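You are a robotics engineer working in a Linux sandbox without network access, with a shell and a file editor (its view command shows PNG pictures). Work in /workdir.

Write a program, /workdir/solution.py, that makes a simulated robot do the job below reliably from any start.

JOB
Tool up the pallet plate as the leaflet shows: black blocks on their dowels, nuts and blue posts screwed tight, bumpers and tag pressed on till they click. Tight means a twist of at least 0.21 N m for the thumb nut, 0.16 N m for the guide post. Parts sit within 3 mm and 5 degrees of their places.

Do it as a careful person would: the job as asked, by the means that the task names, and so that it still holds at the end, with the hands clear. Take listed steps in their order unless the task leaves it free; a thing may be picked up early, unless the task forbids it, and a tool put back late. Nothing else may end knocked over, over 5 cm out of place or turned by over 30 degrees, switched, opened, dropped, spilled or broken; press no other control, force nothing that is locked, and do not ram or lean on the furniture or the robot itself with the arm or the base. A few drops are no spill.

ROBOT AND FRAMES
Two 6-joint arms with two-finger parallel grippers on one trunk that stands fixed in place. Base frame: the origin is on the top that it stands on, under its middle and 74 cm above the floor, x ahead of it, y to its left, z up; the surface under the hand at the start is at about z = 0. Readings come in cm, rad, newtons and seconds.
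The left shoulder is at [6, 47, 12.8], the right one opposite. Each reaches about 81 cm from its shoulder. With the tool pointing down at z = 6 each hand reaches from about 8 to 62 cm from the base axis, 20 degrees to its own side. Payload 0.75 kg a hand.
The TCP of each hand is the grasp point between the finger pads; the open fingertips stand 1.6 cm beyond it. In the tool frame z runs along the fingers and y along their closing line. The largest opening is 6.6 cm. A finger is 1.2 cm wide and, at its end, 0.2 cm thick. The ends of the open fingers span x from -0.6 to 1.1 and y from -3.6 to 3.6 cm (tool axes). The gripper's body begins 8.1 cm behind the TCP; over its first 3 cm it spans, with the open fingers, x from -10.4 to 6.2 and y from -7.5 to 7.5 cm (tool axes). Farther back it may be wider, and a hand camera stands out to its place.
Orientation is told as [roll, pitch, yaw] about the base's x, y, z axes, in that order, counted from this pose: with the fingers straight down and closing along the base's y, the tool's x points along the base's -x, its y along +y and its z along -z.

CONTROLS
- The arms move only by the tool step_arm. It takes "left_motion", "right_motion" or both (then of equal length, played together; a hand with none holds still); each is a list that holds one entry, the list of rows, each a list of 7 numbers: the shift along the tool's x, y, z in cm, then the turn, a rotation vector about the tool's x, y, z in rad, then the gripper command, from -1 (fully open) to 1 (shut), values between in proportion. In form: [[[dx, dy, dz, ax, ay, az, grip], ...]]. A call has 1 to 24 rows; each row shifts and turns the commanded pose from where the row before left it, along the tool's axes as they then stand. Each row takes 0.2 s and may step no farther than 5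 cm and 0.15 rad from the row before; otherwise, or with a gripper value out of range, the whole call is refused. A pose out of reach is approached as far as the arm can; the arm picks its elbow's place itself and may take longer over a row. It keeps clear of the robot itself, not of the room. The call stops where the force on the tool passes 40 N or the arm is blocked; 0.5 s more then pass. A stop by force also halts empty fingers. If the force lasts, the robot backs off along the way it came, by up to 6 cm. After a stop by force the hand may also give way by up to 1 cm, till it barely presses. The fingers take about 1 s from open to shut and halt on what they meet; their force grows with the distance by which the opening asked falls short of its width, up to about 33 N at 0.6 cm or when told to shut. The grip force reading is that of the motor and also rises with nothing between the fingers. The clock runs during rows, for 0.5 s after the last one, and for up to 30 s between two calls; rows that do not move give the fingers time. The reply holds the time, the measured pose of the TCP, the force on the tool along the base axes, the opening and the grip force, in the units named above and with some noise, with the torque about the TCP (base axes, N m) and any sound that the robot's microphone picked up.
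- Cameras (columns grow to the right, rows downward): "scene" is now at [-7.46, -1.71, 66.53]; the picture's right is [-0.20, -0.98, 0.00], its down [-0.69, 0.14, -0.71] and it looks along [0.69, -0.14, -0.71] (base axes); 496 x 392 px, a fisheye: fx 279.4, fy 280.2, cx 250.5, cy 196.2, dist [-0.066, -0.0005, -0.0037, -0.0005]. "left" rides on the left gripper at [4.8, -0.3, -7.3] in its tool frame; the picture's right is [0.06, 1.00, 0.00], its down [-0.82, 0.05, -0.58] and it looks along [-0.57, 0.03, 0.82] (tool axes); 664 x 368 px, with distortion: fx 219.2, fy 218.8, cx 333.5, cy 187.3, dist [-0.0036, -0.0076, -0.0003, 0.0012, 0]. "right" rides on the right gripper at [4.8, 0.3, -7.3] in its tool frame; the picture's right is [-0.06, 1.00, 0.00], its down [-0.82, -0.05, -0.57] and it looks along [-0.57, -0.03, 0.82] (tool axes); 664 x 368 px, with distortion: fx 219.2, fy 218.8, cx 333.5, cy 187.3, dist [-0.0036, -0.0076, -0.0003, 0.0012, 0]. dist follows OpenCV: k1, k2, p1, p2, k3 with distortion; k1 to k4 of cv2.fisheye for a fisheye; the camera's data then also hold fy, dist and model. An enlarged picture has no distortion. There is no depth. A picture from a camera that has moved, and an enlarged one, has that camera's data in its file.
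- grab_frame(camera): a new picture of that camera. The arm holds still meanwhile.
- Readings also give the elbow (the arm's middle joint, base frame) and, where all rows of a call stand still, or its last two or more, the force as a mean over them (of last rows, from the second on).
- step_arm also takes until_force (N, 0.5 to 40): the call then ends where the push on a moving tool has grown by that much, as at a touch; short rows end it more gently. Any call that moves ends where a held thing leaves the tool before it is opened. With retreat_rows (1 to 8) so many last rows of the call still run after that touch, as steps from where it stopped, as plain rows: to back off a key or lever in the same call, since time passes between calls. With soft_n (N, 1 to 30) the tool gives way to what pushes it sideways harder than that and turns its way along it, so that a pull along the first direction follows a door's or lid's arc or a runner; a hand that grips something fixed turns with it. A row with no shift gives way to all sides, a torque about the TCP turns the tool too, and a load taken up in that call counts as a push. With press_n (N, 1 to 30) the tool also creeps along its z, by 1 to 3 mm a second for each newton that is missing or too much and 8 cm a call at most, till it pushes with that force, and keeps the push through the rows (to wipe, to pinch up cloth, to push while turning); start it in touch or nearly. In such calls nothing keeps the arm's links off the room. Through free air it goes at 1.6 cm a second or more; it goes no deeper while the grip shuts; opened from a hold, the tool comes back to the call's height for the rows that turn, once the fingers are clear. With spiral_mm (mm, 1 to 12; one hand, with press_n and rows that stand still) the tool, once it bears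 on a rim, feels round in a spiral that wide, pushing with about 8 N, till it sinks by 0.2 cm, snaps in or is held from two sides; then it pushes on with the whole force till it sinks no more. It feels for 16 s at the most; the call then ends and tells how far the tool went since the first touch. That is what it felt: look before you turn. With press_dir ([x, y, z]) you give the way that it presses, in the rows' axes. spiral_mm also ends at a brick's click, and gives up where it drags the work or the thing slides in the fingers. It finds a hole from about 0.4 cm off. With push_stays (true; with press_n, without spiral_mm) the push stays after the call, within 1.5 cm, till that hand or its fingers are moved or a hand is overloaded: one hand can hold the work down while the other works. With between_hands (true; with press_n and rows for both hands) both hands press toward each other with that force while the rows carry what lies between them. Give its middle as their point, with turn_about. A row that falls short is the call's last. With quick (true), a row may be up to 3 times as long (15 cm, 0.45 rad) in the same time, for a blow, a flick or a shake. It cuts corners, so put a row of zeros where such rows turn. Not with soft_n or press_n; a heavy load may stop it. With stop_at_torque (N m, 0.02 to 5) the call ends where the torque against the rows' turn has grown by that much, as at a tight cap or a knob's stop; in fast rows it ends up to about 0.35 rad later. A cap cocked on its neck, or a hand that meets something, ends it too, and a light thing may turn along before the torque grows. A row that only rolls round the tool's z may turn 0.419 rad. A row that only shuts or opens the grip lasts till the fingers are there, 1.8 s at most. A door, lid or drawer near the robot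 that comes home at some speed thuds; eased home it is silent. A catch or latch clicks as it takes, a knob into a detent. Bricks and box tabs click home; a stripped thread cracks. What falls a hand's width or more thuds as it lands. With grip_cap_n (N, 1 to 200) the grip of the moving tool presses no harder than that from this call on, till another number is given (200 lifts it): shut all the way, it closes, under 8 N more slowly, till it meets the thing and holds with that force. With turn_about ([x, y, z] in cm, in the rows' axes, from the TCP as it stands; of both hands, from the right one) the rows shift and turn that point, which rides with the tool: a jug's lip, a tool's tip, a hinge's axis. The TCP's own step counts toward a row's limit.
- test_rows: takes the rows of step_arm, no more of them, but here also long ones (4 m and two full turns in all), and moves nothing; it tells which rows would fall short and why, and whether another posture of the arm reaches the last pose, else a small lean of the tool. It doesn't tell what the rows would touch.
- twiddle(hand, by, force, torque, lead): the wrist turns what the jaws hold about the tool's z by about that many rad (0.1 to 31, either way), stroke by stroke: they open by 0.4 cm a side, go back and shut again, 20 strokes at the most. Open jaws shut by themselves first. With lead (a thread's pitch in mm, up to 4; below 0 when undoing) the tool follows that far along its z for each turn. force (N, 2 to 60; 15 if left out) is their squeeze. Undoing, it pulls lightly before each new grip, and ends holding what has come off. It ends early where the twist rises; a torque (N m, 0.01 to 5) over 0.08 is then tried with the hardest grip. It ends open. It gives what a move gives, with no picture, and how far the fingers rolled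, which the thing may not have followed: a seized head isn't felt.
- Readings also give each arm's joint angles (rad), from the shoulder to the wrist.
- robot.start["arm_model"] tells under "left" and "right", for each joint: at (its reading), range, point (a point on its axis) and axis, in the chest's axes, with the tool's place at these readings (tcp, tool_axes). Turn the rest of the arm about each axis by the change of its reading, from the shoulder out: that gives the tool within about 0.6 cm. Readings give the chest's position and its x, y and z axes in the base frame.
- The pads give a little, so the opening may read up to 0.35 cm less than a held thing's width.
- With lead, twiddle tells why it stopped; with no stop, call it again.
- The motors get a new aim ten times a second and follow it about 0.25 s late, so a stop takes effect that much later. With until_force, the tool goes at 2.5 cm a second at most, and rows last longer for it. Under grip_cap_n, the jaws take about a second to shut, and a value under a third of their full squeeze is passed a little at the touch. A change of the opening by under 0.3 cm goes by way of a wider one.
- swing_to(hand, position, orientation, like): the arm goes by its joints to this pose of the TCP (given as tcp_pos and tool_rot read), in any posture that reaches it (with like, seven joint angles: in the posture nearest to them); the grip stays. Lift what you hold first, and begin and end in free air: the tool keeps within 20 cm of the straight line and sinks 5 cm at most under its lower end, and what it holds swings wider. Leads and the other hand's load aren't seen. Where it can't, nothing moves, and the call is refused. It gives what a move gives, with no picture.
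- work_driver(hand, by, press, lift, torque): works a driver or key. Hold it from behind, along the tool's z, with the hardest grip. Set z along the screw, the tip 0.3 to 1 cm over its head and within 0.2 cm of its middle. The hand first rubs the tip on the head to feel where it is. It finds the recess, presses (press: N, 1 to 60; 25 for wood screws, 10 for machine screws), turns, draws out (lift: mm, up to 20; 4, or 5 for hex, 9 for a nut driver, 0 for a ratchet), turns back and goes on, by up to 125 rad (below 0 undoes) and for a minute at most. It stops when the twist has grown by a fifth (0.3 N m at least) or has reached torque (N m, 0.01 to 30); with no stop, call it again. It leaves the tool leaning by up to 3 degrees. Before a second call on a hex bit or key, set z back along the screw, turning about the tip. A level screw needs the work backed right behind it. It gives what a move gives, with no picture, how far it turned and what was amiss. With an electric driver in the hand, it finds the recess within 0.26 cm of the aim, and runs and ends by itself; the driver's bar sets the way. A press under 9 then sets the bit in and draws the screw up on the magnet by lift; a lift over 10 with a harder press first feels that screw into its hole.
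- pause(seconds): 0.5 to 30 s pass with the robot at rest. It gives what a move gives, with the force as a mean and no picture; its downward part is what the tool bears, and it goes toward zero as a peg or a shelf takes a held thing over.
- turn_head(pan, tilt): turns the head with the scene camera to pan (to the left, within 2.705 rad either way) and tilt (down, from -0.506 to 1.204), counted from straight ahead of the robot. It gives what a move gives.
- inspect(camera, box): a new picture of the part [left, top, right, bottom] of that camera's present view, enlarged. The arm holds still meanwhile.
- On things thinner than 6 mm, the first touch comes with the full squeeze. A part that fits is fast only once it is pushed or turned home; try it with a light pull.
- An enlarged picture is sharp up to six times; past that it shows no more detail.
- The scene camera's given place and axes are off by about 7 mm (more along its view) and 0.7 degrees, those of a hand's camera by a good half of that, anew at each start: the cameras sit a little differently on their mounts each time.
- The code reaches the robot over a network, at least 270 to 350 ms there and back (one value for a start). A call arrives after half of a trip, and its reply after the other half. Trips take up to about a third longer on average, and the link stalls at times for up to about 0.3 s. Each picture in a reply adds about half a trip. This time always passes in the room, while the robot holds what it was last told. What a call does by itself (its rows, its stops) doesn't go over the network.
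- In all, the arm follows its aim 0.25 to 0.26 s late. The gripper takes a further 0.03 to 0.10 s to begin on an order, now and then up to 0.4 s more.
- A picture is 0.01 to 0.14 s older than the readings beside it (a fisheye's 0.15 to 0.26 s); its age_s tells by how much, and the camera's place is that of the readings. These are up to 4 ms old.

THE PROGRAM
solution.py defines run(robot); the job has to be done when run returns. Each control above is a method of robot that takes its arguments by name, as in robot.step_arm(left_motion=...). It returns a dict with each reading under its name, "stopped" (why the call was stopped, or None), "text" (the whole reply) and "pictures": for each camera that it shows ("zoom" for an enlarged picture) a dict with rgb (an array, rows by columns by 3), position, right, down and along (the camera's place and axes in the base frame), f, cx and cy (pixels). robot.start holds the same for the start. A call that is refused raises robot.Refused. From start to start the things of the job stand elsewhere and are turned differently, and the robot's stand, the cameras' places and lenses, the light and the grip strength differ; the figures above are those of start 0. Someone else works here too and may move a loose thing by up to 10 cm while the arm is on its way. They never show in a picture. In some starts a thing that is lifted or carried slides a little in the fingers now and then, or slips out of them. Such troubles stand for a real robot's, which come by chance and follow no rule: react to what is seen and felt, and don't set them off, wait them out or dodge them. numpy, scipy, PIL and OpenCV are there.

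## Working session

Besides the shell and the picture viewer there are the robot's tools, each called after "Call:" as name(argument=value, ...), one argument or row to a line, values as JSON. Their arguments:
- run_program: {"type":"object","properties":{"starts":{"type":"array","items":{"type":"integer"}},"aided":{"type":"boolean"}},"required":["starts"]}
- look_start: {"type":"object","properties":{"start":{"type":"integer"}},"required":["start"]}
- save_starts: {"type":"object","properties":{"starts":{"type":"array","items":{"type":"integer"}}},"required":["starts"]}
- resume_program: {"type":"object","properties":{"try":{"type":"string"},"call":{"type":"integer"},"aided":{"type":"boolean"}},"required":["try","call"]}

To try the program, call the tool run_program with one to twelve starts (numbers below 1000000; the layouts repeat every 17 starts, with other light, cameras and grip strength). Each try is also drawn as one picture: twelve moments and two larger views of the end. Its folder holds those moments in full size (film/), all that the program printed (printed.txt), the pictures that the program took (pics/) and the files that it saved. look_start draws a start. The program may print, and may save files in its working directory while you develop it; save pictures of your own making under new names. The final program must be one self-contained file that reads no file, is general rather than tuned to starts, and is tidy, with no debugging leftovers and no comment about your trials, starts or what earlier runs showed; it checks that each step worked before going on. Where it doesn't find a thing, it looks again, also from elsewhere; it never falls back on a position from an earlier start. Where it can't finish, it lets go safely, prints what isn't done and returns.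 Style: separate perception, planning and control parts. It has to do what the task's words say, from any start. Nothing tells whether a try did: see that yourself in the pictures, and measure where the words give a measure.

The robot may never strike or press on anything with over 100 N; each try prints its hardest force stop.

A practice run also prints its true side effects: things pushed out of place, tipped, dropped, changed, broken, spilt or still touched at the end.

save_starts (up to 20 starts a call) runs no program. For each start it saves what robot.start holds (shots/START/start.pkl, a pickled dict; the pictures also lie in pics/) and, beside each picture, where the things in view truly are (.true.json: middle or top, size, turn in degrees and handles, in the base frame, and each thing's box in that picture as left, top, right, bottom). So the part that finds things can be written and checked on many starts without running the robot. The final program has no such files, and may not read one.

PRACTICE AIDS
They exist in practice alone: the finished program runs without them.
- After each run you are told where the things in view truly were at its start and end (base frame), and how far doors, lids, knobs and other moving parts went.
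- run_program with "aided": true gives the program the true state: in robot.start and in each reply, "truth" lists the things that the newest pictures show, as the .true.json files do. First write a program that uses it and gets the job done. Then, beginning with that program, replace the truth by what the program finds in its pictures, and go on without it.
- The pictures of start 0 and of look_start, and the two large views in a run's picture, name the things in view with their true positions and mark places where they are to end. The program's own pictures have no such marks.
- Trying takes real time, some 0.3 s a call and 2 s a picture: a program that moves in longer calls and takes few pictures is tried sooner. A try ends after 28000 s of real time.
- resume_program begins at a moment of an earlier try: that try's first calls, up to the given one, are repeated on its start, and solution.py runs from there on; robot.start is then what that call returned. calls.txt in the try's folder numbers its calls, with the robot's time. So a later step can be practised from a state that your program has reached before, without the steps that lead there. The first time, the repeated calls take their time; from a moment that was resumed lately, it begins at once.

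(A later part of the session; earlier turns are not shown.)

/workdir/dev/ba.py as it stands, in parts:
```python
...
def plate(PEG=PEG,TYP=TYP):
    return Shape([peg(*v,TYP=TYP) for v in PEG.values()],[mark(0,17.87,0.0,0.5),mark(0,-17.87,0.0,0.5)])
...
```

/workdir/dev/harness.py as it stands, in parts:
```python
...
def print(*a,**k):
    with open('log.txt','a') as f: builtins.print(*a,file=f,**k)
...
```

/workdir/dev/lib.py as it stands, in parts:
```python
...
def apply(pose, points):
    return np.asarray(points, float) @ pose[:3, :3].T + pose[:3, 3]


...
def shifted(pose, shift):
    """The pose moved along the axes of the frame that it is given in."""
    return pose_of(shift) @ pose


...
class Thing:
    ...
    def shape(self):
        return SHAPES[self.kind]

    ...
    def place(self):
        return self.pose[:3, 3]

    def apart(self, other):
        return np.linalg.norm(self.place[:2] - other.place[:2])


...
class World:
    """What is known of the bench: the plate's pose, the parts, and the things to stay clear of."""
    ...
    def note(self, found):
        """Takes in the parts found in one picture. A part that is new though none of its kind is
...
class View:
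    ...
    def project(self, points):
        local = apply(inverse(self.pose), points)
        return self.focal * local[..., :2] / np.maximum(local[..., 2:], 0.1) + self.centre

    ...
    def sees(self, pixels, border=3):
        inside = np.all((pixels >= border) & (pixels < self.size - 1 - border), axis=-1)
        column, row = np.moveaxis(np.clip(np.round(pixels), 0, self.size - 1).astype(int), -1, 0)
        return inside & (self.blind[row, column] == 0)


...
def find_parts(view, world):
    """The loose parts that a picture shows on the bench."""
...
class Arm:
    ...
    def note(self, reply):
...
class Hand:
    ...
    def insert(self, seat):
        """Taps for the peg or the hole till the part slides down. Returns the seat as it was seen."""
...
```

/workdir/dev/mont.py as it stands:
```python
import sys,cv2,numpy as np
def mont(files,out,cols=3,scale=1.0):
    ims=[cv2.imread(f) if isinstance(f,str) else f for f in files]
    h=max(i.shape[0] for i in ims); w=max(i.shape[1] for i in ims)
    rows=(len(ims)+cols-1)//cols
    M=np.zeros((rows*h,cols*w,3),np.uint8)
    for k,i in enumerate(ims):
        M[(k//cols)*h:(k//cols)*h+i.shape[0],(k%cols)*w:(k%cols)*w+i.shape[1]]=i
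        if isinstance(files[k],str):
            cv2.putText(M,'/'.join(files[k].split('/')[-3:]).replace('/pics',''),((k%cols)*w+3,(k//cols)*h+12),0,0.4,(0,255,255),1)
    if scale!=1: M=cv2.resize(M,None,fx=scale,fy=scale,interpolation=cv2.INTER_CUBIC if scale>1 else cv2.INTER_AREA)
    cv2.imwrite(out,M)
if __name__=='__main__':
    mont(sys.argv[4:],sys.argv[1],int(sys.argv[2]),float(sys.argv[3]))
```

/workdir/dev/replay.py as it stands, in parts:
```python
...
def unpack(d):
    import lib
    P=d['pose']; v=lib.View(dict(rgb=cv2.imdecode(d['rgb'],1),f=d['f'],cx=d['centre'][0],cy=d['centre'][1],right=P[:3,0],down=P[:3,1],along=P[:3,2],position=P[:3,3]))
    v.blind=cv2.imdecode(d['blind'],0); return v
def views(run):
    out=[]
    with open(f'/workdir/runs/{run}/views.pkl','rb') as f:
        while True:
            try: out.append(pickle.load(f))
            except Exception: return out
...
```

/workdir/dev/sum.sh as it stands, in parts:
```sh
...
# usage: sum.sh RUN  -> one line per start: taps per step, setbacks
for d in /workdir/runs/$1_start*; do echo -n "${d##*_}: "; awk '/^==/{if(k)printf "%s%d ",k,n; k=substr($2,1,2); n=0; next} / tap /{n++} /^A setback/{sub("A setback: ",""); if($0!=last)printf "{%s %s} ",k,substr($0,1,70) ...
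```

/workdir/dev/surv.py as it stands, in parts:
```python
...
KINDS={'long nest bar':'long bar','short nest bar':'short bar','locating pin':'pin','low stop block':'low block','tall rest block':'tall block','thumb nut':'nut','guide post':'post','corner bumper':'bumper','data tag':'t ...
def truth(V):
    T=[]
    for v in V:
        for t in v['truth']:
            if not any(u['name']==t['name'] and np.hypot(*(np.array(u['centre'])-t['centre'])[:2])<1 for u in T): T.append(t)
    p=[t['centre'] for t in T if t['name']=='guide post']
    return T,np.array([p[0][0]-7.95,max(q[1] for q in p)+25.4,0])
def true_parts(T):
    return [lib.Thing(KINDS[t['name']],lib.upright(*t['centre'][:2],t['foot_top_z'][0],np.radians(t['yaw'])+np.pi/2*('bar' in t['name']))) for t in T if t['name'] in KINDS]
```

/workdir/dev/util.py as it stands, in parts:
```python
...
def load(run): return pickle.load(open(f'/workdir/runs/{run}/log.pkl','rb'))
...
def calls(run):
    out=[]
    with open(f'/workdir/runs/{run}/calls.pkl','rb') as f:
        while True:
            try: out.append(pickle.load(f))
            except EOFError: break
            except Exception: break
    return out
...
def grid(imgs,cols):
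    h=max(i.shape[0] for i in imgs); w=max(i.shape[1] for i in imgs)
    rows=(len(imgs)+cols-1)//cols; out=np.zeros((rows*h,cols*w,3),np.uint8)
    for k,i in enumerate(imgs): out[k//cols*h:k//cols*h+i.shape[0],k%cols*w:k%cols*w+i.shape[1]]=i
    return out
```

```bash
cd /workdir; for s in 7 8 11 12; do echo "--- $s"; grep -v "      ?\|track" runs/021_start$s/log.txt | grep -B5 -A5 "passed its limit" | cut -c1-170; done; cat > dev/t5.py <<'E'
import sys; sys.path.insert(0,'dev')
from util import *
import lib
for run in ['021_start7','021_start8','021_start11','021_start12']:
    C=calls(run)
    for i,(n,kw,r) in enumerate(C):
        if 'passed its limit' in r.get('text',''):
            print('==',run)
            for j in range(i-5,i+2):
                n,kw,r=C[j]
                if n=='inspect': continue
                h='left' if 'left_motion' in kw or kw.get('hand')=='left' else 'right'
                rows=kw.get(h+'_motion',[[]])[0]
                print(j,n,h,{k:v for k,v in kw.items() if k in('press_n',)},r['t'],r[h+'_tcp_pos'],r[h+'_contact_force'],r[h+'_width'],len(rows),np.round(np.sum(rows,0)[:6],2) if rows else '')
E
python3 dev/t5.py
```

```text
--- 7
   [392 step_arm t=833.5]  heard: snap
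      sink [ 0.5  0.2 13.1] [0.1 0.2 9.5] [0.5 0.3 6.2] [0.2 0.  3.9] [0.2 0.  3.9] F 14.5 t 834.5
  #121 held bumper score 0.52 n 104 moved [-0.1  0.1  0.1] [-0.1  0.2  0. ]
     grasp [0.277 0.022 1.96 ] [ 0.6 -0.3] 1.88
   tap 0 aim [0. 0.] 0.0 touch [0.2 0. ] at [0.1 0.1 1. ]
   [396 step_arm t=837.7]  stopped in row 1: the force on the tool passed its limit at 40 N (the readings are from after the stop); RESET
== bumper [ 36.665 -22.219   1.2  ] t 839.6
  #123 measure bumper score 0.77 n 164 moved [ 0.7 -0.2 -0.3] [-0.1 -0.   0. ]
   plan right bumper [ 43.9 -43.2  -0. ] 2.04 (np.float64(2.11), array([ 0.29, -0.08,  2.05,  0.  ,  0.  , -0.26]))
  #124 measure bumper score 0.77 n 177 moved [-1.1  0.5 -0.3] [-0.1 -0.1  0. ]
      sink [-1.   0.2  6.8] [-0.3  0.3  4. ] [0.3 0.1 2.3] [-0.1  0.  -0.4] F 4.5 t 867.0
--- 8
   [168 step_arm t=302.4]  heard: snap
      sink [-0.5  0.1 13.8] [-0.1 -0.1 10.3] [-0.3  0.1  7.2] [0.1 0.3 4.1] [0.  0.1 3.1] F 10.0 t 302.4
  #31 held bumper score 0.58 n 104 moved [ 0.  0. -0.] [ 0.  -0.1  0. ]
     grasp [0.451 0.004 2.088] [-0.2 -0. ] 1.88
   tap 0 aim [0. 0.] 0.0 touch [0.1 0.3] at [0.1 0.2 0. ]
   [171 step_arm t=305.8]  stopped in row 1: the force on the tool passed its limit at 40 N (the readings are from after the stop); RESET
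== bumper [15.313 12.324  1.2  ] t 307.7
   relay
  #33 measure bumper score 0.80 n 170 moved [-0.2  0.7 -1.4] [ 0.1 -0.  -0. ]
   plan right bumper [  5.3 -30.7  -0.1] 2.14 (np.float64(2.14), array([0.  , 0.3 , 2.05, 0.  , 0.  , 1.57]))
  #34 measure bumper score 0.72 n 177 moved [-0.4  0.3  1.4] [ 0.1 -0.1 -0. ]
--- 11
      sink [-0.5 -0.4 14.8] [ 0.4 -1.1 12.7] [ 0.6 -1.2  8.8] [ 0.7 -1.2  5.8] [ 0.9 -1.7  3.7] F 10.9 t 598.3
  #95 held bumper score 0.50 n 117 moved [-0. -0. -0.] [-0.1  0.1  0. ]
     grasp [0.964 0.028 1.669] [-32.1  -0.1] 1.83
   tap 0 aim [0. 0.] 0.0 touch [ 0.9 -1.7] at [ 0.9 -1.8  0.7]
   [291 step_arm t=600.4]  heard: snap
   [292 step_arm t=601.5]  stopped in row 1: the force on the tool passed its limit at 55 N (the readings are from after the stop); RESET
== bumper [ 38.537 -11.838   1.2  ] t 603.6
  #97 measure bumper score 0.89 n 164 moved [ 0.3  0.8 -1.5] [ 0.1 -0.1 -0. ]
   plan right bumper [ 14.7 -36.4  -0.1] 0.58 (np.float64(0.58), array([ 0.27,  0.46,  2.09, -0.16,  0.27,  1.04]))
  #98 measure bumper score 0.85 n 173 moved [-0.1 -0.9  1.6] [ 0.2 -0.  -0. ]
      sink [-0.1 -0.7  7.4] [ 0.4 -0.1  4.1] [-0.3 -0.4  1.8] [ 0.   0.  -0.5] F 4.0 t 633.2
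--- 12
   [245 step_arm t=440.9]  heard: snap
      sink [ 0.1  0.5 13.3] [-0.2  0.2  9.7] [-0.1  0.4  6.2] [-0.3  0.2  3.9] [-0.3  0.1  3.7] F 11.5 t 442.0
  #49 held bumper score 0.77 n 142 moved [ 0.3 -0.2  0.3] [-0.5 -0.6 -0. ]
     grasp [-0.032  0.039  2.013] [17.8 -0.2] 1.9
   tap 0 aim [0. 0.] 0.0 touch [-0.3  0.2] at [-0.1 -0.1  1. ]
   [249 step_arm t=445.3]  stopped in row 1: the force on the tool passed its limit at 40 N (the readings are from after the stop); RESET
== bumper [ 21.604 -22.448   1.2  ] t 447.3
  #51 measure bumper score 0.83 n 164 moved [ 1.1  0.5 -1. ] [ 0.1 -0.  -0. ]
   plan right bumper [ 18.2 -43.4  -0.1] 0.17 (np.float64(0.22), array([ 0.52,  0.14,  2.09, -0.04,  0.3 ,  0.26]))
  #52 measure bumper score 0.82 n 170 moved [-0.6 -0.1  2.3] [ 0.  -0.1  0. ]
      sink [-1.5 -0.1  6.4] [ 0.8 -0.5  3.3] [ 0.7 -0.7  1.9] [-0.9  0.4  0.1] F 4.5 t 470.2
== 021_start7
391 step_arm left {} 832.4 [20.99, 12.15, 3.58] [-0.2, -1.9, 4.0] 1.88 1 [ 0.    0.02  0.35 -0.    0.   -0.  ]
392 step_arm left {} 833.5 [20.97, 12.13, 3.35] [-1.0, 0.0, 8.3] 1.88 1 [ 0.    0.02  0.35 -0.    0.   -0.  ]
393 step_arm left {} 834.5 [20.97, 12.13, 3.35] [-1.7, 0.3, 14.5] 1.88 1 [ 0.    0.02  0.35 -0.    0.   -0.  ]
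395 step_arm left {'press_n': 20} 836.6 [21.01, 12.1, 3.26] [-3.1, 4.0, 19.8] 1.88 3 [0. 0. 0. 0. 0. 0.]
396 step_arm left {} 837.7 [20.93, 12.04, 2.9] [1.8, -3.4, -0.2] 2.31 1 [0. 0. 0. 0. 0. 0.]
397 step_arm left {} 839.6 [20.83, 12.1, 7.3] [0.4, 0.3, -4.9] 3.21 5 [-0.41 -0.29 -5.15  0.   -0.02  0.01]
== 021_start8
166 step_arm left {} 300.2 [33.36, 12.42, 3.72] [0.5, -2.2, 4.1] 1.88 1 [ 0.02 -0.    0.35  0.    0.    0.  ]
167 step_arm left {} 301.3 [33.4, 12.43, 3.41] [-0.4, 0.0, 5.3] 1.88 1 [ 0.02 -0.    0.35  0.    0.    0.  ]
168 step_arm left {} 302.4 [33.39, 12.42, 3.31] [-0.2, -3.6, 10.0] 1.88 1 [ 0.02 -0.    0.35  0.    0.    0.  ]
170 step_arm left {'press_n': 20} 304.5 [33.38, 12.42, 3.3] [-1.7, 2.4, 23.4] 1.89 3 [0. 0. 0. 0. 0. 0.]
171 step_arm left {} 305.8 [33.45, 12.38, 2.83] [1.7, -1.8, 1.2] 2.49 1 [0. 0. 0. 0. 0. 0.]
172 step_arm left {} 307.7 [33.44, 12.42, 6.98] [-0.5, -0.1, -5.8] 3.24 5 [-0.41 -0.3  -5.08  0.01 -0.01 -0.  ]
== 021_start11
287 step_arm left {} 596.3 [20.95, 22.36, 3.55] [1.8, -1.4, 3.1] 1.83 1 [ 0.18  0.02  0.29 -0.   -0.   -0.  ]
288 step_arm left {} 597.3 [20.96, 22.34, 3.27] [1.4, -1.6, 4.2] 1.83 1 [ 0.18  0.02  0.29 -0.   -0.   -0.  ]
289 step_arm left {} 598.3 [20.97, 22.27, 3.07] [-2.5, 4.5, 10.9] 1.83 1 [ 0.18  0.02  0.29 -0.   -0.   -0.  ]
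291 step_arm left {'press_n': 20} 600.4 [20.96, 22.22, 3.08] [-12.5, 20.9, 25.9] 1.83 3 [0. 0. 0. 0. 0. 0.]
292 step_arm left {} 601.5 [20.83, 22.23, 3.08] [-2.7, 0.7, -1.3] 2.13 1 [0. 0. 0. 0. 0. 0.]
293 step_arm left {} 603.6 [20.79, 22.44, 7.75] [-0.6, -0.8, -6.6] 3.18 6 [-3.08  0.03 -4.24 -0.01 -0.    0.  ]
== 021_start12
244 step_arm right {} 439.7 [37.38, -21.81, 3.33] [1.5, 1.9, 4.3] 1.88 1 [-0.1   0.    0.33 -0.    0.    0.  ]
245 step_arm right {} 440.9 [37.36, -21.82, 3.1] [-1.5, -0.4, 5.4] 1.88 1 [-0.1   0.    0.33 -0.    0.    0.  ]
246 step_arm right {} 442.0 [37.35, -21.83, 3.07] [1.2, 4.0, 11.5] 1.9 1 [-0.1   0.    0.33 -0.    0.    0.  ]
248 step_arm right {'press_n': 20} 444.1 [37.37, -21.85, 3.0] [-2.2, 0.7, 22.6] 1.9 3 [0. 0. 0. 0. 0. 0.]
249 step_arm right {} 445.3 [37.47, -21.73, 2.69] [0.4, 0.0, 0.3] 2.31 1 [0. 0. 0. 0. 0. 0.]
250 step_arm right {} 447.3 [37.37, -21.87, 6.91] [-0.1, -0.2, -5.4] 3.14 5 [ 1.24 -0.36 -4.92  0.01 -0.01 -0.  ]
```

```bash
cd /workdir; grep -H "seek\|^== tag" runs/021_start*/log.txt | cut -c1-200 | grep -v start4/ ; grep -A40 "== tall" runs/021_start12/log.txt | grep "tap\|target\|plate\|grasp" | cut -c1-150 | head -30; grep -B6 "harder" runs/021_start14/log.txt | cut -c1-200
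```

```text
runs/021_start1/log.txt:   seek ['bumper'] []
runs/021_start1/log.txt:== tag [21.957  0.601  1.2  ] t 91.3
runs/021_start10/log.txt:   seek [] []
runs/021_start10/log.txt:== tag [21.952 -4.389  1.2  ] t 87.2
runs/021_start10/log.txt:   seek ['bumper'] []
runs/021_start11/log.txt:   seek ['bumper', 'short bar'] []
runs/021_start11/log.txt:== tag [21.88   5.687  1.2  ] t 417.0
runs/021_start12/log.txt:   seek [] []
runs/021_start12/log.txt:== tag [22.292 -4.684  1.2  ] t 90.9
runs/021_start13/log.txt:   seek [] []
runs/021_start13/log.txt:== tag [21.82   4.765  1.2  ] t 87.0
runs/021_start13/log.txt:   seek ['short bar'] []
runs/021_start14/log.txt:   seek [] []
runs/021_start14/log.txt:== tag [20.475 -4.183  1.2  ] t 86.9
runs/021_start14/log.txt:   seek ['bumper'] []
runs/021_start5/log.txt:   seek ['nut'] []
runs/021_start5/log.txt:== tag [22.416  4.645  1.2  ] t 329.5
runs/021_start5/log.txt:   seek ['bumper'] []
runs/021_start6/log.txt:   seek ['nut'] []
runs/021_start6/log.txt:== tag [21.631  5.403  1.2  ] t 274.3
runs/021_start7/log.txt:   seek ['bumper', 'tall block'] []
runs/021_start7/log.txt:== tag [20.411 -4.32   1.2  ] t 560.0
runs/021_start7/log.txt:   seek ['tall block'] [('nut', array([28.,  0.,  3.])), ('nut', array([28.,  8.,  3.])), ('nut', array([49.,  9.,  0.]))]
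runs/021_start8/log.txt:   seek ['low block'] []
runs/021_start8/log.txt:== tag [15.958 -4.921  1.2  ] t 96.0
runs/021_start9/log.txt:   seek [] []
runs/021_start9/log.txt:== tag [21.283 -4.75   1.2  ] t 89.3
runs/021_start9/log.txt:   seek ['tag'] []
     grasp [0.053 0.093 8.537] [ 0.3 -0.4] 3.56
     grasp [0.056 0.087 8.5  ] [ 0.3 -0.4] 3.56
  #139 plate score 0.68 n 229 moved [0.7 1.1 0.6] [ 0.  -0.2 -0.1]
  #140 target score 0.75 n 141 moved [ 0. -0. -0.] [-0. -0. -0.]
     grasp [0.053 0.086 8.507] [ 0.3 -0.4] 3.56
   tap 0 aim [0. 0.] 0.0 touch [-0.3 -0.1] at [-0.7 -0.2  8.5]
     grasp [0.058 0.071 8.516] [ 0.3 -0.3] 3.56
   tap 1 aim [0.5 0. ] 0.0 touch [0.9 0.7] at [ 0.7  0.4 10.2]
     grasp [0.062 0.065 8.513] [ 0.3 -0.3] 3.56
     grasp [0.063 0.063 8.513] [ 0.3 -0.2] 3.56
   tap 2 aim [ 0.2 -0.5] 0.0 touch [-0.7 -0.4] at [-0.8 -0.4  8. ]
     grasp [0.079 0.08  8.518] [ 0.1 -0.3] 3.56
   tap 3 aim [ 0.5 -0.5] 0.018 touch [ 0.1 -0.6] at [ 0.3 -0.4 10.2]
     grasp [0.088 0.075 8.522] [ 0.1 -0.3] 3.56
  #147 plate score 0.63 n 609 moved [-0.   0.2 -0.2] [ 0.1 -0.1  0. ]
  #148 target score 0.74 n 96 moved [0.1 0.  0.1] [ 0. -0.  0.]
     grasp [0.089 0.068 8.516] [ 0.  -0.3] 3.56
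   tap 4 aim [-0.2  0.8] 0.018 touch [-0.4  0.7] at [-0.4  0.5  9.4]
     grasp [0.097 0.062 8.515] [-0.  -0.2] 3.56
   tap 0 aim [0. 0.] 0.0 touch [-0.  -0.2] at [-0.  -0.4  1.2]
  #70 seated score 0.78 n 165 moved [ 0.3 -0.1  0.8] [ 0.1  0.5 -0.3]
== short bar [28.398  0.395  1.2  ] t 581.9
     track short bar 0.76 [-0.  0.]
  #72 measure short bar score 0.77 n 274 moved [ 0.1  0.6 -0.5] [ 0.4 -0.1 -0.1]
   plan left short bar [ 8.4  3.3 -0.1] -1.24 None
A setback: it is harder to get at than it seemed.
```

```bash
cd /workdir; grep -v "track" runs/021_start7/log.txt | awk '/seek/{c++} c>=1' | grep "seek\|? \(tall\|low\)\|^==" | cut -c1-150 | head -60; python3 - <<'E'
import sys; sys.path.insert(0,'dev')
from util import *
import pickle
f=open('runs/021_start7/world.pkl','rb'); w=pickle.load(f)
for k,p,m in w['parts']: print(k,p[:3,3].round(1))
C=calls('021_start7')
seen={}
for n,kw,r in C[:140]:
    for x in r.get('truth',[]):
        if 'block' in x['name']: seen[(x['name'],tuple(x['centre']),x['yaw'])]=1
print(list(seen))
E
```

```text
   seek ['bumper', 'tall block'] []
      ? low block [222  54] 1.76 0.9 97 [ 32.2 -45.3]
      ? low block [321 258] 1.6 0.79 80 [ 50.  -30.9]
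      ? tall block [246  90] 0.95 0.14 201 [ 32.2 -40.8]
      ? tall block [249  39] 1.09 0.13 178 [ 32.2 -41.9]
      ? low block [180  18] 1.1 0.91 54 [ 32.2 -45.2]
      ? low block [288 249] 1.69 0.84 80 [ 50.  -30.8]
      ? low block [255  84] 1.58 0.89 98 [ 32.2 -45.3]
      ? low block [354 267] 1.68 0.66 80 [ 50.  -30.8]
      ? tall block [276  87] 1.08 0.11 206 [ 32.  -42.5]
      ? low block [300 132] 0.93 0.27 75 [ 34.6 -42.4]
      ? tall block [300 132] 1.06 0.11 206 [ 31.9 -42.5]
      ? low block [300 228] 1.63 0.8 88 [ 50.  -30.8]
      ? low block [207   3] 0.91 0.07 63 [ 34.  -43.5]
      ? low block [249  27] 1.34 0.92 64 [ 32.2 -45.2]
      ? low block [363 246] 1.67 0.7 80 [ 50.  -30.9]
      ? low block [273  78] 1.21 0.25 79 [ 35.3 -42.1]
      ? tall block [273  78] 0.96 0.07 170 [ 33.4 -41.3]
      ? low block [258 243] 1.5 0.83 64 [ 50.  -30.8]
      ? low block [285  93] 1.59 0.79 98 [ 32.2 -45.2]
      ? low block [387 267] 1.65 0.82 72 [ 49.9 -30.9]
      ? low block [306 123] 0.91 0.28 68 [ 34.3 -42.6]
      ? tall block [306 123] 1.07 0.06 206 [ 32.2 -42.9]
      ? tall block [306  78] 1.11 0.15 206 [ 32.3 -42.4]
      ? low block [270 222] 1.65 0.85 88 [ 50.  -30.9]
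      ? low block [312 132] 1.72 0.7 98 [ 32.2 -45.3]
      ? low block [330 162] 1.72 0.72 98 [ 50. -31.]
      ? low block [342  84] 1.82 0.84 98 [ 32.3 -45.3]
      ? low block [345 135] 1.75 0.87 98 [ 32.2 -45.3]
      ? low block [345 165] 1.76 0.89 98 [ 32.2 -45.2]
      ? low block [180 162] 1.39 0.9 62 [ 32.2 -45.2]
      ? low block [237 306] 1.69 0.81 66 [ 50.  -30.8]
      ? low block [339 126] 1.77 0.84 98 [ 49.9 -30.9]
      ? low block [306 117] 1.62 0.71 98 [ 49.9 -30.9]
      ? low block [282 117] 1.77 0.83 98 [ 49.9 -30.9]
      ? low block [159 168] 1.46 0.89 61 [ 32.3 -45.1]
      ? tall block [528   3] 1.02 0.18 160 [  4.5 -30.7]
      ? low block [309  66] 1.01 0.07 94 [ 14.1 -41.5]
      ? low block [354 111] 1.63 0.87 98 [ 49.9 -30.9]
      ? low block [246  87] 1.84 0.93 98 [ 49.9 -30.9]
      ? low block [348 138] 1.01 0.2 90 [ 49.4 -21.6]
      ? low block [504 120] 1.8 0.91 88 [ 49.9 -30.9]
      ? low block [483  93] 1.81 0.95 88 [ 32.1 -45.1]
      ? low block [120 150] 1.8 0.88 80 [ 50.1 -30.9]
      ? low block [285  51] 1.18 0.22 102 [31.9 15.8]
      ? low block [321 105] 1.14 0.24 89 [33.3 15.8]
      ? low block [345 153] 0.97 0.13 69 [38.2 15. ]
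      ? low block [261   6] 1.24 0.28 64 [33.6 15.8]
      ? low block [378 153] 1.02 0.11 85 [44.5 17.3]
      ? low block [300  72] 1.23 0.27 64 [33.4 15.8]
      ? tall block [561   3] 0.95 0.84 99 [  2.9 -31. ]
      ? low block [ 87 195] 0.94 0.22 25 [ 50.1 -31.1]
      ? low block [ 87 195] 1.03 0.15 21 [ 50.2 -31.1]
      ? low block [363  54] 1.09 0.31 59 [33.6 22.8]
      ? low block [267  84] 1.27 0.26 74 [32.2 16.1]
      ? low block [300 132] 1.05 0.25 72 [33.1 16.1]
      ? low block [402 114] 1.0 0.13 83 [33.3 22.5]
      ? low block [342 177] 1.01 0.14 72 [35.  15.5]
      ? low block [372  69] 1.0 0.19 80 [33.3 22.7]
      ? low block [264  78] 0.92 0.27 65 [34.3 16.1]
short bar [26.9 32.3  0. ]
pin [48.5 27.  -0. ]
nut [38.6 36.4  0. ]
long bar [35.4 18.9  0. ]
nut [17.3 22.5  0. ]
bumper [ 49.6 -23.5   0. ]
low block [ 50.1 -30.9   0. ]
post [ 36.1 -37.7   0.8]
post [ 36.2 -30.4   0.8]
bumper [ 18.9 -35.4   0. ]
bumper [ 29.2 -57.3   0. ]
low block [ 32.1 -45.1   0. ]
pin [ 6.6 15.5 -0. ]
tag [15.3 38.4  0. ]
bumper [ 43.7 -43.3   0. ]
nut [48.7  8.6  0. ]
[('low stop block', (33.7, -45.2, 1.8), -172.0), ('low stop block', (51.3, -30.8, 1.8), -149.0), ('tall rest block', (4.5, -31.3, 4.8), -153.0)]
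```

```bash
cd /workdir; cat dev/tfind.py; cat dev/surv.py; cat > dev/t6.py <<'E'
import sys; sys.path.insert(0,'dev')
from replay import *
import lib
V=views('021_start7')
print([(i,v['name']) for i,v in enumerate(V) if v['name'] in('tile','round')][:70])
T=[v for v in V if v['name']=='tile']
cv2.imwrite('view/a.png',grid([np.ascontiguousarray(unpack(T[k]).rgb[:,:,::-1]) for k in (4,5,3)],3))
E
python3 dev/t6.py
```

```text
from surv import *
import time,sys
VERB='-v' in sys.argv
if not VERB: lib.print=lambda *a,**k:None
sel=[a for a in sys.argv[1:] if a!='-v']
bad=[];tot={}
for r in RUNS:
    if sel and r[-2:] not in sel: continue
    t0=time.process_time()
    V=views(r); T,P=truth(V); parts=true_parts(T); off=V[1]['plate'][:3,3]-P-(0,0,1.2)
    for p in parts: p.pose=lib.shifted(p.pose,off)
    w=lib.World(); w.furnish(V[1]['plate'],[(6,47),(6,-47)])
    f=lib.find_leaflet(unpack(V[1]),w.plate); st=f.pose@lib.inverse(lib.SHEET)
    w.fixtures+=[lib.Thing('leaflet',f.pose),lib.Thing('leaflet stand',lib.upright(*st[:2,3],0,lib.yaw_of(st)))]
    msg=[];seen=set()
    for k,d in enumerate(V[2:]):
        v=unpack(d)
        if VERB: print(k,d['name'])
        F=lib.find_parts(v,w)
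        for q in F:
            m=[p for p in parts if p.kind==q.kind and p.apart(q)<2.5 and (not p.handling.period or abs(lib.wrap(lib.yaw_of(p.pose)-lib.yaw_of(q.pose),np.pi))<0.15)]
            if m: seen|={(id(m[0]),d['name'])}; tot['ok '+d['name']]=tot.get('ok '+d['name'],0)+1
            else: msg.append('F%d:%s'%(k,q.kind)); bad.append((v,q,'F%s.%d %s'%(r[-2:],k,q.kind))); tot['false '+d['name']]=tot.get('false '+d['name'],0)+1
        for p in parts:
            h=v.project(lib.apply(p.pose,p.shape.hull))
            if v.sees(h,6).all() and np.linalg.norm(p.place-v.eye)/v.focal<0.16 and not lib.hidden(v.eye,lib.apply(p.pose,[p.shape.middle]),[(o.shape,o.pose) for o in parts+w.fixtures if o is not p])[0] and not any(q.kind==p.kind and p.apart(q)<2.5 for q in F):
                msg.append('M%d:%s'%(k,p.kind)); bad.append((v,p,'M%s.%d %s'%(r[-2:],k,p.kind))); tot['miss '+d['name']]=tot.get('miss '+d['name'],0)+1
    print(r[-2:],'leaf %.2f'%f.score,(st[:3,3]-w.plate[:3,3]).round(1),'%.0fs'%(time.process_time()-t0),' '.join(msg),'UNSEEN',[(p.kind,p.place[:2].round()) for p in parts if (id(p),'tile') not in seen])
print(tot)
im=[]
for v,q,name in bad[:84]:
    h=v.project(lib.apply(q.pose,q.shape.hull)); c=h.mean(0); s=int(np.ptp(h,axis=0).max()*1.8)+20
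    i=np.ascontiguousarray(v.rgb[:,:,::-1])
    if name[0]=='F': cv2.polylines(i,[cv2.convexHull(h.astype(np.int32))],True,(0,255,0))
    i=cv2.resize(cv2.getRectSubPix(i,(s,s),tuple(c)),(120,120),interpolation=cv2.INTER_CUBIC); cv2.putText(i,name,(1,10),0,.38,(0,255,255)); im.append(i)
if im: cv2.imwrite('../view/a.jpg',grid(im,12),[1,90])
from util import *
from replay import views,unpack
import lib,functools
RUNS=['017_start%d'%k for k in range(17,26)]+['018_start%d'%k for k in range(26,34)]
KINDS={'long nest bar':'long bar','short nest bar':'short bar','locating pin':'pin','low stop block':'low block','tall rest block':'tall block','thumb nut':'nut','guide post':'post','corner bumper':'bumper','data tag':'tag'}
def truth(V):
    T=[]
    for v in V:
        for t in v['truth']:
            if not any(u['name']==t['name'] and np.hypot(*(np.array(u['centre'])-t['centre'])[:2])<1 for u in T): T.append(t)
    p=[t['centre'] for t in T if t['name']=='guide post']
    return T,np.array([p[0][0]-7.95,max(q[1] for q in p)+25.4,0])
def true_parts(T):
    return [lib.Thing(KINDS[t['name']],lib.upright(*t['centre'][:2],t['foot_top_z'][0],np.radians(t['yaw'])+np.pi/2*('bar' in t['name']))) for t in T if t['name'] in KINDS]
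[(0, 'tile'), (1, 'tile'), (2, 'tile'), (3, 'tile'), (4, 'tile'), (5, 'tile'), (6, 'tile'), (7, 'round'), (8, 'round'), (9, 'round'), (10, 'round'), (11, 'round'), (12, 'round'), (13, 'round'), (14, 'round'), (15, 'round'), (16, 'round'), (17, 'round'), (18, 'round'), (19, 'round'), (20, 'round'), (21, 'round'), (22, 'round'), (23, 'round'), (24, 'round'), (25, 'round'), (26, 'round'), (27, 'round'), (28, 'round'), (29, 'round'), (30, 'round'), (31, 'round'), (32, 'round'), (33, 'round'), (34, 'round'), (35, 'round'), (36, 'round'), (37, 'round'), (38, 'round'), (39, 'round'), (40, 'round'), (41, 'round'), (42, 'round'), (43, 'round'), (44, 'round'), (45, 'round'), (46, 'round'), (47, 'round'), (48, 'round'), (49, 'round'), (50, 'round'), (51, 'round'), (52, 'round'), (53, 'round'), (54, 'round'), (55, 'round'), (56, 'round'), (57, 'round'), (58, 'round'), (59, 'round'), (60, 'round'), (61, 'round'), (62, 'round'), (63, 'round'), (64, 'round'), (65, 'round'), (66, 'round'), (67, 'round'), (68, 'round'), (69, 'round')]
```

View /workdir/view/a.png

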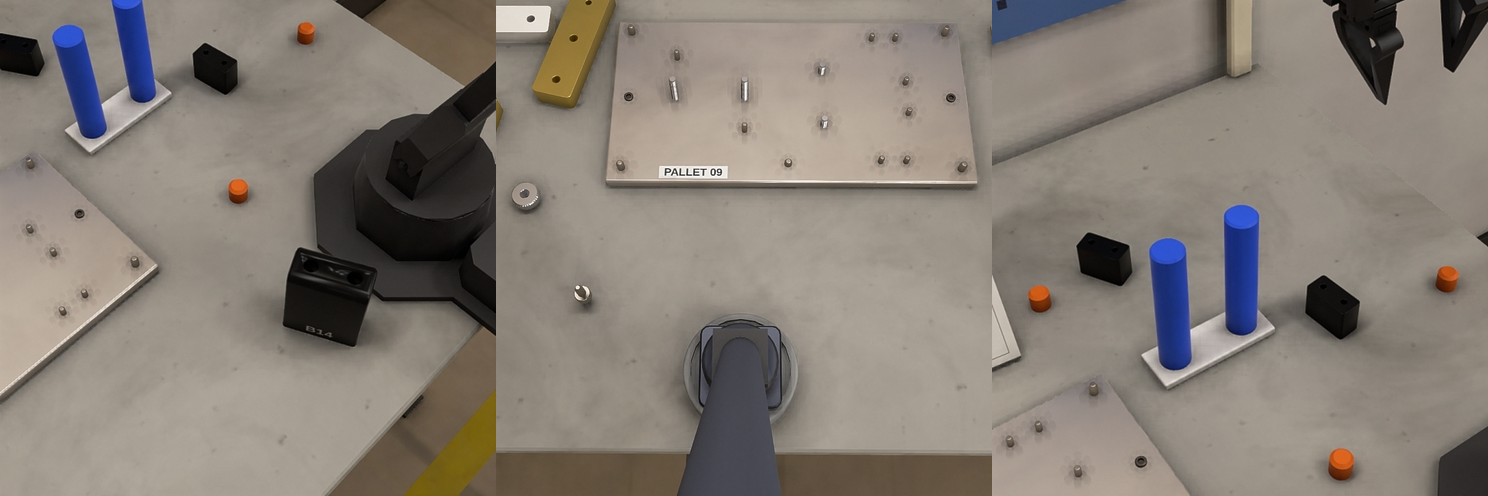

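```bash
cd /workdir; cat > dev/t6.py <<'E'
import sys; sys.path.insert(0,'dev')
from replay import *
import lib
def world(run,k=0):
    f=open(f'/workdir/runs/{run}/world.pkl','rb')
    for _ in range(k+1): d=pickle.load(f)
    w=lib.World(); w.plate=d['plate']; w.fixtures=[lib.Thing(a,b) for a,b in d['fixtures']]; w.parts=[lib.Thing(a,b,c) for a,b,c in d['parts']]
    return w,d
if __name__=='__main__':
    V=views('021_start7'); w,_=world('021_start7'); w.parts=[]
    v=unpack(V[4])
    o=lib.overlay_standing
    def oo(view,world,ev,kind,pixel):
        r=o(view,world,ev,kind,pixel); print(kind,pixel,round(r[0],2),r[1][:2,3]); return r
    lib.overlay_standing=oo
    print([(p.kind,p.place) for p in lib.find_parts(v,w)])
E
python3 dev/t6.py | grep -v "^nut\|^pin"
```

```text
post [69 42] 1.59 [ 35.934 -29.67 ]
      ? post [69 42] 1.59 0.45 144 [ 35.6 -29.5]
post [126   3] 1.34 [ 36.019 -36.757]
      ? post [126   3] 1.34 0.46 79 [ 36.1 -36.7]
post [78 72] 1.54 [ 36.11  -29.891]
      ? post [78 72] 1.54 0.45 143 [ 35.6 -29.5]
post [132  27] 1.28 [ 36.155 -36.523]
      ? post [132  27] 1.28 0.46 79 [ 36.1 -36.6]
post [ 87 105] 1.54 [ 35.864 -29.421]
      ? post [ 87 105] 1.54 0.45 143 [ 35.6 -29.5]
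post [135  51] 1.29 [ 36.106 -36.547]
      ? post [135  51] 1.29 0.46 79 [ 36.1 -36.6]
post [141  78] 1.34 [ 35.971 -36.5  ]
      ? post [141  78] 1.34 0.47 79 [ 36.1 -36.6]
post [ 99 129] 1.56 [ 35.964 -29.571]
      ? post [ 99 129] 1.56 0.45 143 [ 35.6 -29.5]
bumper [306  30] 1.61 [ 29.388 -55.453]
      ? bumper [306  30] 1.61 0.67 50 [ 29.3 -55.4]
bumper [237 189] 1.68 [ 19.569 -34.601]
      ? bumper [237 189] 1.68 0.73 64 [ 19.5 -34.7]
low block [348 267] 0.54 [  7.203 -32.748]
tall block [348 267] 1.26 [  4.413 -30.467]
      ? tall block [348 267] 1.26 0.5 190 [  4.4 -30.4]
low block [12 54] 1.38 [ 49.027 -29.771]
      ? low block [12 54] 1.38 0.59 59 [ 49.2 -29.9]
tall block [12 54] 0.48 [ 41.622 -27.124]
low block [321 306] 0.96 [  3.019 -30.353]
      ? low block [321 306] 0.96 0.52 110 [  3.2 -30.6]
tall block [321 306] 1.29 [  4.288 -30.448]
      ? tall block [321 306] 1.29 0.42 190 [  4.4 -30.6]
low block [216  69] 1.76 [ 32.029 -43.715]
      ? low block [216  69] 1.76 0.51 88 [ 32.1 -43.8]
tall block [216  69] 0.67 [ 30.066 -41.75 ]
low block [471 297] 0.64 [ -5.269 -41.452]
tall block [471 297] 0.52 [ -0.626 -39.807]
low block [357   3] 0.63 [ 27.978 -63.716]
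tall block [357   3] 0.36 [ 29.704 -64.371]
low block [399 294] 0.56 [  0.997 -37.854]
tall block [399 294] 0.53 [  2.856 -31.379]
low block [294 273] 0.93 [  6.769 -29.782]
      ? low block [294 273] 0.93 0.38 110 [  6.9 -29.8]
tall block [294 273] 1.27 [  4.251 -30.499]
      ? tall block [294 273] 1.27 0.43 190 [  4.4 -30.6]
low block [330 288] 0.59 [  7.67  -32.769]
tall block [330 288] 1.04 [  4.139 -29.384]
      ? tall block [330 288] 1.04 0.32 190 [  4.2 -29.4]
low block [471 297] 0.65 [ -4.657 -40.258]
tall block [471 297] 0.54 [ -3.136 -40.029]
low block [357   3] 0.69 [ 24.855 -62.891]
tall block [357   3] 0.49 [ 24.915 -64.005]
low block [396 294] 0.53 [  0.702 -37.267]
tall block [396 294] 0.67 [  2.378 -30.628]
low block [384  21] 0.86 [ 23.759 -63.768]
tall block [384  21] 0.48 [ 25.228 -64.077]
low block [192  75] 1.24 [ 31.634 -43.403]
tall block [192  75] 0.7 [ 29.297 -41.366]
low block [ 9 72] 1.3 [ 48.452 -29.884]
tall block [ 9 72] 0.53 [ 43.553 -27.915]
low block [318 231] 0.78 [ 12.262 -39.242]
tall block [318 231] 0.85 [ 10.29  -40.099]
[('bumper', array([ 29.295, -55.395,   0.   ])), ('bumper', array([ 19.51 , -34.654,   0.   ])), ('low block', array([ 32.084, -43.764,   0.   ]))]
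```

```bash
cd /workdir; cat > dev/t7.py <<'E'
import sys; sys.path.insert(0,'dev')
from t6 import *
from surv import KINDS,truth,true_parts
im=[]
for s in sys.argv[2:]:
    run=sys.argv[1]+'_start'+s
    V=views(run); w,_=world(run); w.parts=[]
    T=[v for v in V[:7]]
    tr,P=truth([v for v in V if 'truth' in v][:7]); parts=true_parts(tr); off=w.plate[:3,3]-P-(0,0,1.2)
    for p in parts: p.pose=lib.shifted(p.pose,off)
    L=[]
    for k,d in enumerate(T):
        lib.print=lambda *a,k=k:L.append((k,)+a[1:])
        w.note(lib.find_parts(unpack(d),w))
    for p in parts:
        if not any(q.kind==p.kind and q.apart(p)<3 for q in w.parts):
            print(s,'MISS',p.kind,p.place.round(1),[(l[0],l[1],l[3],round(float(l[4]),2)) for l in L if np.linalg.norm(l[-1]-p.place[:2])<3][:8])
            for k,d in enumerate(T):
                v=unpack(d); h=v.project(lib.apply(p.pose,p.shape.hull))
                if v.sees(h,0).mean()>0.5:
                    c=h.mean(0); z=int(np.ptp(h,axis=0).max()*1.8)+30
                    i=cv2.resize(cv2.getRectSubPix(np.ascontiguousarray(v.rgb[:,:,::-1]),(z,z),tuple(c)),(160,160),interpolation=cv2.INTER_CUBIC); cv2.putText(i,'%s.%d %s'%(s,k,p.kind),(1,10),0,.4,(0,255,255)); im.append(i)
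    for q in w.parts:
        if not any(q.kind==p.kind and q.apart(p)<3 for p in parts): print(s,'FALSE',q.kind,q.place.round(1))
    if len(parts)<16: print(s,'truth lists only',len(parts))
cv2.imwrite('view/a.png',grid(im,8))
E
python3 dev/t7.py 021 1 4 5 6 7 8 11
```

```text
1 MISS bumper [ 46.4 -36.3   0. ] []
4 MISS low block [ 8.8 -0.8  0. ] [(5, 'low block', 1.22, 0.4), (5, 'tall block', 0.95, 0.21), (5, 'nut', np.float64(2.0), 0.25), (5, 'nut', np.float64(2.0), 0.35)]
5 MISS nut [50.2 43.6  0. ] [(0, 'nut', np.float64(2.0), 0.29)]
6 MISS nut [39.  54.3  0. ] []
7 MISS tall block [  3.3 -30.9   0. ] [(4, 'tall block', 1.26, 0.5), (4, 'low block', 0.96, 0.52), (4, 'tall block', 1.29, 0.42), (4, 'tall block', 1.27, 0.43), (4, 'tall block', 1.04, 0.32)]
7 MISS bumper [ 44.1 -42.7   0. ] []
8 MISS low block [ 36.6 -44.7   0. ] [(3, 'low block', 1.29, 0.24), (3, 'low block', 1.34, 0.19), (4, 'low block', 1.26, 0.38), (4, 'low block', 1.34, 0.25)]
8 MISS low block [ 39.3 -33.8   0. ] [(2, 'low block', 1.23, 0.33), (2, 'low block', 0.92, 0.26), (2, 'low block', 0.96, 0.4), (3, 'low block', 1.22, 0.12), (3, 'low block', 1.22, 0.12), (4, 'low block', 1.03, 0.35), (4, 'low block', 1.04, 0.36)]
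11 MISS short bar [32.4 54.   0. ] [(0, 'long bar', 1.33, 0.58), (0, 'short bar', 1.77, 0.85), (6, 'long bar', 1.29, 0.58), (6, 'short bar', 1.66, 0.83)]
11 MISS bumper [ 43.7 -29.3   0. ] []
```

View /workdir/view/a.png

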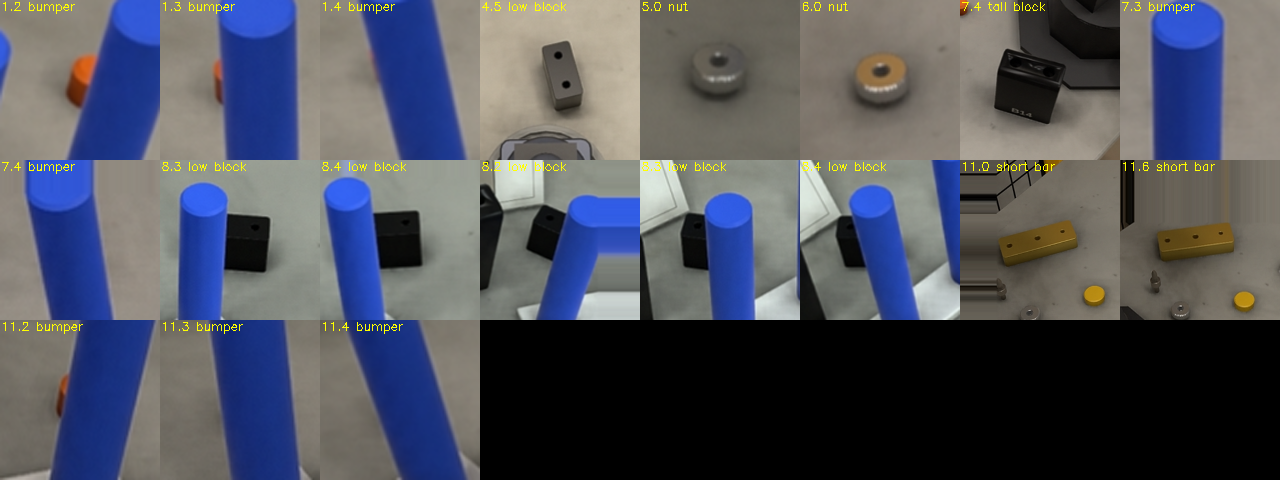

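```bash
cd /workdir; for s in 1 5 6 7 8 10 11 12 13 14; do awk -v s=$s '/^==/{k=$2 $3} /   tap /{ if($2>0){ if(!p) print s, k, last; print s, k, $0; p=1} else {p=0; last=$0} }' runs/021_start$s/log.txt | sed 's/  */ /g' | cut -c1-110; done
```

```text
1 bumper[21.478 tap 0 aim [0. 0.] 0.0 touch [-0. -0.] at [ 0.1 -0.3 11.9]
1 bumper[21.478 tap 1 aim [0. 0.2] 0.0 touch [-1.5 0.9] at [-1.7 1.1 1.2]
1 bumper[ tap 0 aim [0. 0.] 0.0 touch [-0.3 0.2] at [-0.1 0.4 10. ]
1 bumper[ tap 1 aim [ 0.2 -0.2] 0.0 touch [ 1.6 -0.3] at [ 1.7 -0.3 -1.8]
1 longbar tap 0 aim [0. 0.] 0.0 touch [-1.5 -0.8] at [-1.4 -1. 34.7]
1 longbar tap 1 aim [0. 0.] 0.0 touch [-0.1 0.1] at [-0. 0.3 33.8]
1 longbar tap 2 aim [ 0.5 -0.2] 0.0 touch [0.4 1.1] at [0.4 1.2 0.4]
1 shortbar tap 0 aim [0. 0.] 0.0 touch [-0.2 -0. ] at [-0.1 0. 18.9]
1 shortbar tap 1 aim [0. 0.] 0.018 touch [ 0. -0.9] at [ 0. -0.2 32.9]
1 shortbar tap 2 aim [0. 0.2] 0.018 touch [-0.3 0.8] at [-0.6 0.8 9. ]
1 shortbar tap 3 aim [0. 0.2] -0.018 touch [-0.2 0.2] at [ 0.1 0.2 -0.4]
1 lowblock tap 0 aim [0. 0.] 0.0 touch [ 1.2 -1.1] at [ 1.5 -0.7 8.2]
1 lowblock tap 1 aim [0. 0.] 0.0 touch [-0.2 0.8] at [-0.1 1. -1.3]
1 tallblock tap 0 aim [0. 0.] 0.0 touch [-1.5 -1.1] at [-1.4 0.5 13.5]
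1 tallblock tap 1 aim [0. 0.] 0.0 touch [0.6 0.4] at [ 0.2 -0.2 3.4]
1 post[26.576 tap 0 aim [0. 0.] 0.0 touch [-1.8 2.3] at [-1.8 2.4 13.9]
1 post[26.576 tap 1 aim [0. 0.] 0.0 touch [-0. -0.2] at [ 0.2 -0. 5.1]
5 tallblock tap 0 aim [0. 0.] 0.0 touch [0.5 0. ] at [ 0.2 -0.4 8.7]
5 tallblock tap 1 aim [-0.5 0. ] 0.0 touch [-0.2 -0.2] at [-0. -0.3 8.6]
5 tallblock tap 2 aim [-0.5 0.5] 0.0 touch [0.2 0.3] at [ 0. -0.3 0.9]
6 bumper[ tap 0 aim [0. 0.] 0.0 touch [-0.9 -0.1] at [-0.3 0.4 11.8]
6 bumper[ tap 1 aim [0.2 0. ] 0.0 touch [ 1.9 -0.2] at [ 1.9 -0.7 0. ]
6 longbar tap 0 aim [0. 0.] 0.0 touch [-0.1 -0.8] at [ 0.3 0.1 34.8]
6 longbar tap 1 aim [0. 0.2] 0.0 touch [-0.2 0.7] at [-0.6 0.6 0.3]
6 tallblock tap 0 aim [0. 0.] 0.0 touch [-0.2 0.2] at [0. 0.1 8.9]
6 tallblock tap 1 aim [ 0.2 -0.2] 0.0 touch [0.1 0.1] at [ 0.1 -0.1 10. ]
6 tallblock tap 2 aim [ 0.2 -0.8] 0.0 touch [-0.3 -0.2] at [-0. -0. 1.5]
7 pin[32.791 tap 0 aim [0. 0.] 0.0 touch [ 1.4 -1.1] at [ 1.8 -1.2 15.8]
7 pin[32.791 tap 1 aim [0. 0.] 0.0 touch [ 0.5 -0.3] at [ 0.1 -0.3 0.4]
7 tallblock tap 0 aim [0. 0.] 0.0 touch [0.3 0.8] at [-0.3 -0.1 8.6]
7 tallblock tap 1 aim [ 0. -0.2] 0.0 touch [0. 0.3] at [-0.1 0.3 1.2]
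8 tag[15.958 tap 0 aim [0. 0.] 0.0 touch [-0.6 -0.3] at [-0.4 -0.5 7.4]
8 tag[15.958 tap 1 aim [0.2 0.2] 0.0 touch [1. 0.6] at [0.9 0.6 5.5]
8 tag[15.958 tap 2 aim [0. 0.] 0.0 touch [1. 1.6] at [1. 1.6 0.2]
8 post[20.614 tap 0 aim [0. 0.] 0.0 touch [ 1.5 -0.1] at [ 1.4 -0.2 13.8]
8 post[20.614 tap 1 aim [0. 0.] 0.0 touch [-1.5 0.5] at [-0.4 0.3 4.9]
10 post[26.564 tap 0 aim [0. 0.] 0.0 touch [-1.3 0.1] at [-1.1 0.4 14. ]
10 post[26.564 tap 1 aim [0.2 0. ] 0.0 touch [ 0.4 -0.2] at [0.2 0.1 4.7]
11 nut[29.756 tap 0 aim [0. 0.] 0.0 touch [-0.8 0.4] at [-0.8 0.4 13.7]
11 nut[29.756 tap 1 aim [ 0.2 -0.2] 0.0 touch [ 0.6 -0.3] at [ 0.7 -0.4 8.3]
11 post[26.561 tap 0 aim [0. 0.] 0.0 touch [1.1 1.2] at [ 1.1 1.3 14.3]
11 post[26.561 tap 1 aim [0. 0.] 0.0 touch [-0.8 -0.8] at [-0.6 -0.5 5.5]
12 longbar tap 0 aim [0. 0.] 0.0 touch [ 0.9 -0.4] at [ 1.9 -0.6 34.1]
12 longbar tap 1 aim [-0.2 0. ] 0.0 touch [0.8 0.3] at [0.4 0.4 0.4]
12 pin[34.683 tap 0 aim [0. 0.] 0.0 touch [-1.6 -1.3] at [-1.4 -1.6 16.3]
12 pin[34.683 tap 1 aim [0. 0.] 0.0 touch [-0.1 -0. ] at [-0.1 -0.2 0.4]
12 tallblock tap 0 aim [0. 0.] 0.0 touch [-0.3 -0.1] at [-0.7 -0.2 8.5]
12 tallblock tap 1 aim [0.5 0. ] 0.0 touch [0.9 0.7] at [ 0.7 0.4 10.2]
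12 tallblock tap 2 aim [ 0.2 -0.5] 0.0 touch [-0.7 -0.4] at [-0.8 -0.4 8. ]
12 tallblock tap 3 aim [ 0.5 -0.5] 0.018 touch [ 0.1 -0.6] at [ 0.3 -0.4 10.2]
12 tallblock tap 4 aim [-0.2 0.8] 0.018 touch [-0.4 0.7] at [-0.4 0.5 9.4]
12 tallblock tap 5 aim [ 1. -0.5] 0.018 touch [ 1.6 -0.7] at [ 1.5 -0.7 11.1]
12 tallblock tap 6 aim [0.8 0. ] -0.018 touch [0.6 0.5] at [-0.2 0.2 1.5]
13 lowblock tap 0 aim [0. 0.] 0.0 touch [ 0.4 -2.3] at [ 0.5 -2.3 9.4]
13 lowblock tap 1 aim [0. 0.] 0.0 touch [ 0.9 -1.5] at [ 1.4 -2.2 9.6]
13 lowblock tap 2 aim [0. 0.] 0.0 touch [-0.4 1.1] at [-0.4 1. -0.4]
13 tallblock tap 0 aim [0. 0.] 0.0 touch [-0.1 -0.7] at [-0.1 -0.7 9.2]
13 tallblock tap 1 aim [0. 0.2] 0.0 touch [-0.3 -0.6] at [-0.2 -0.6 1.3]
```

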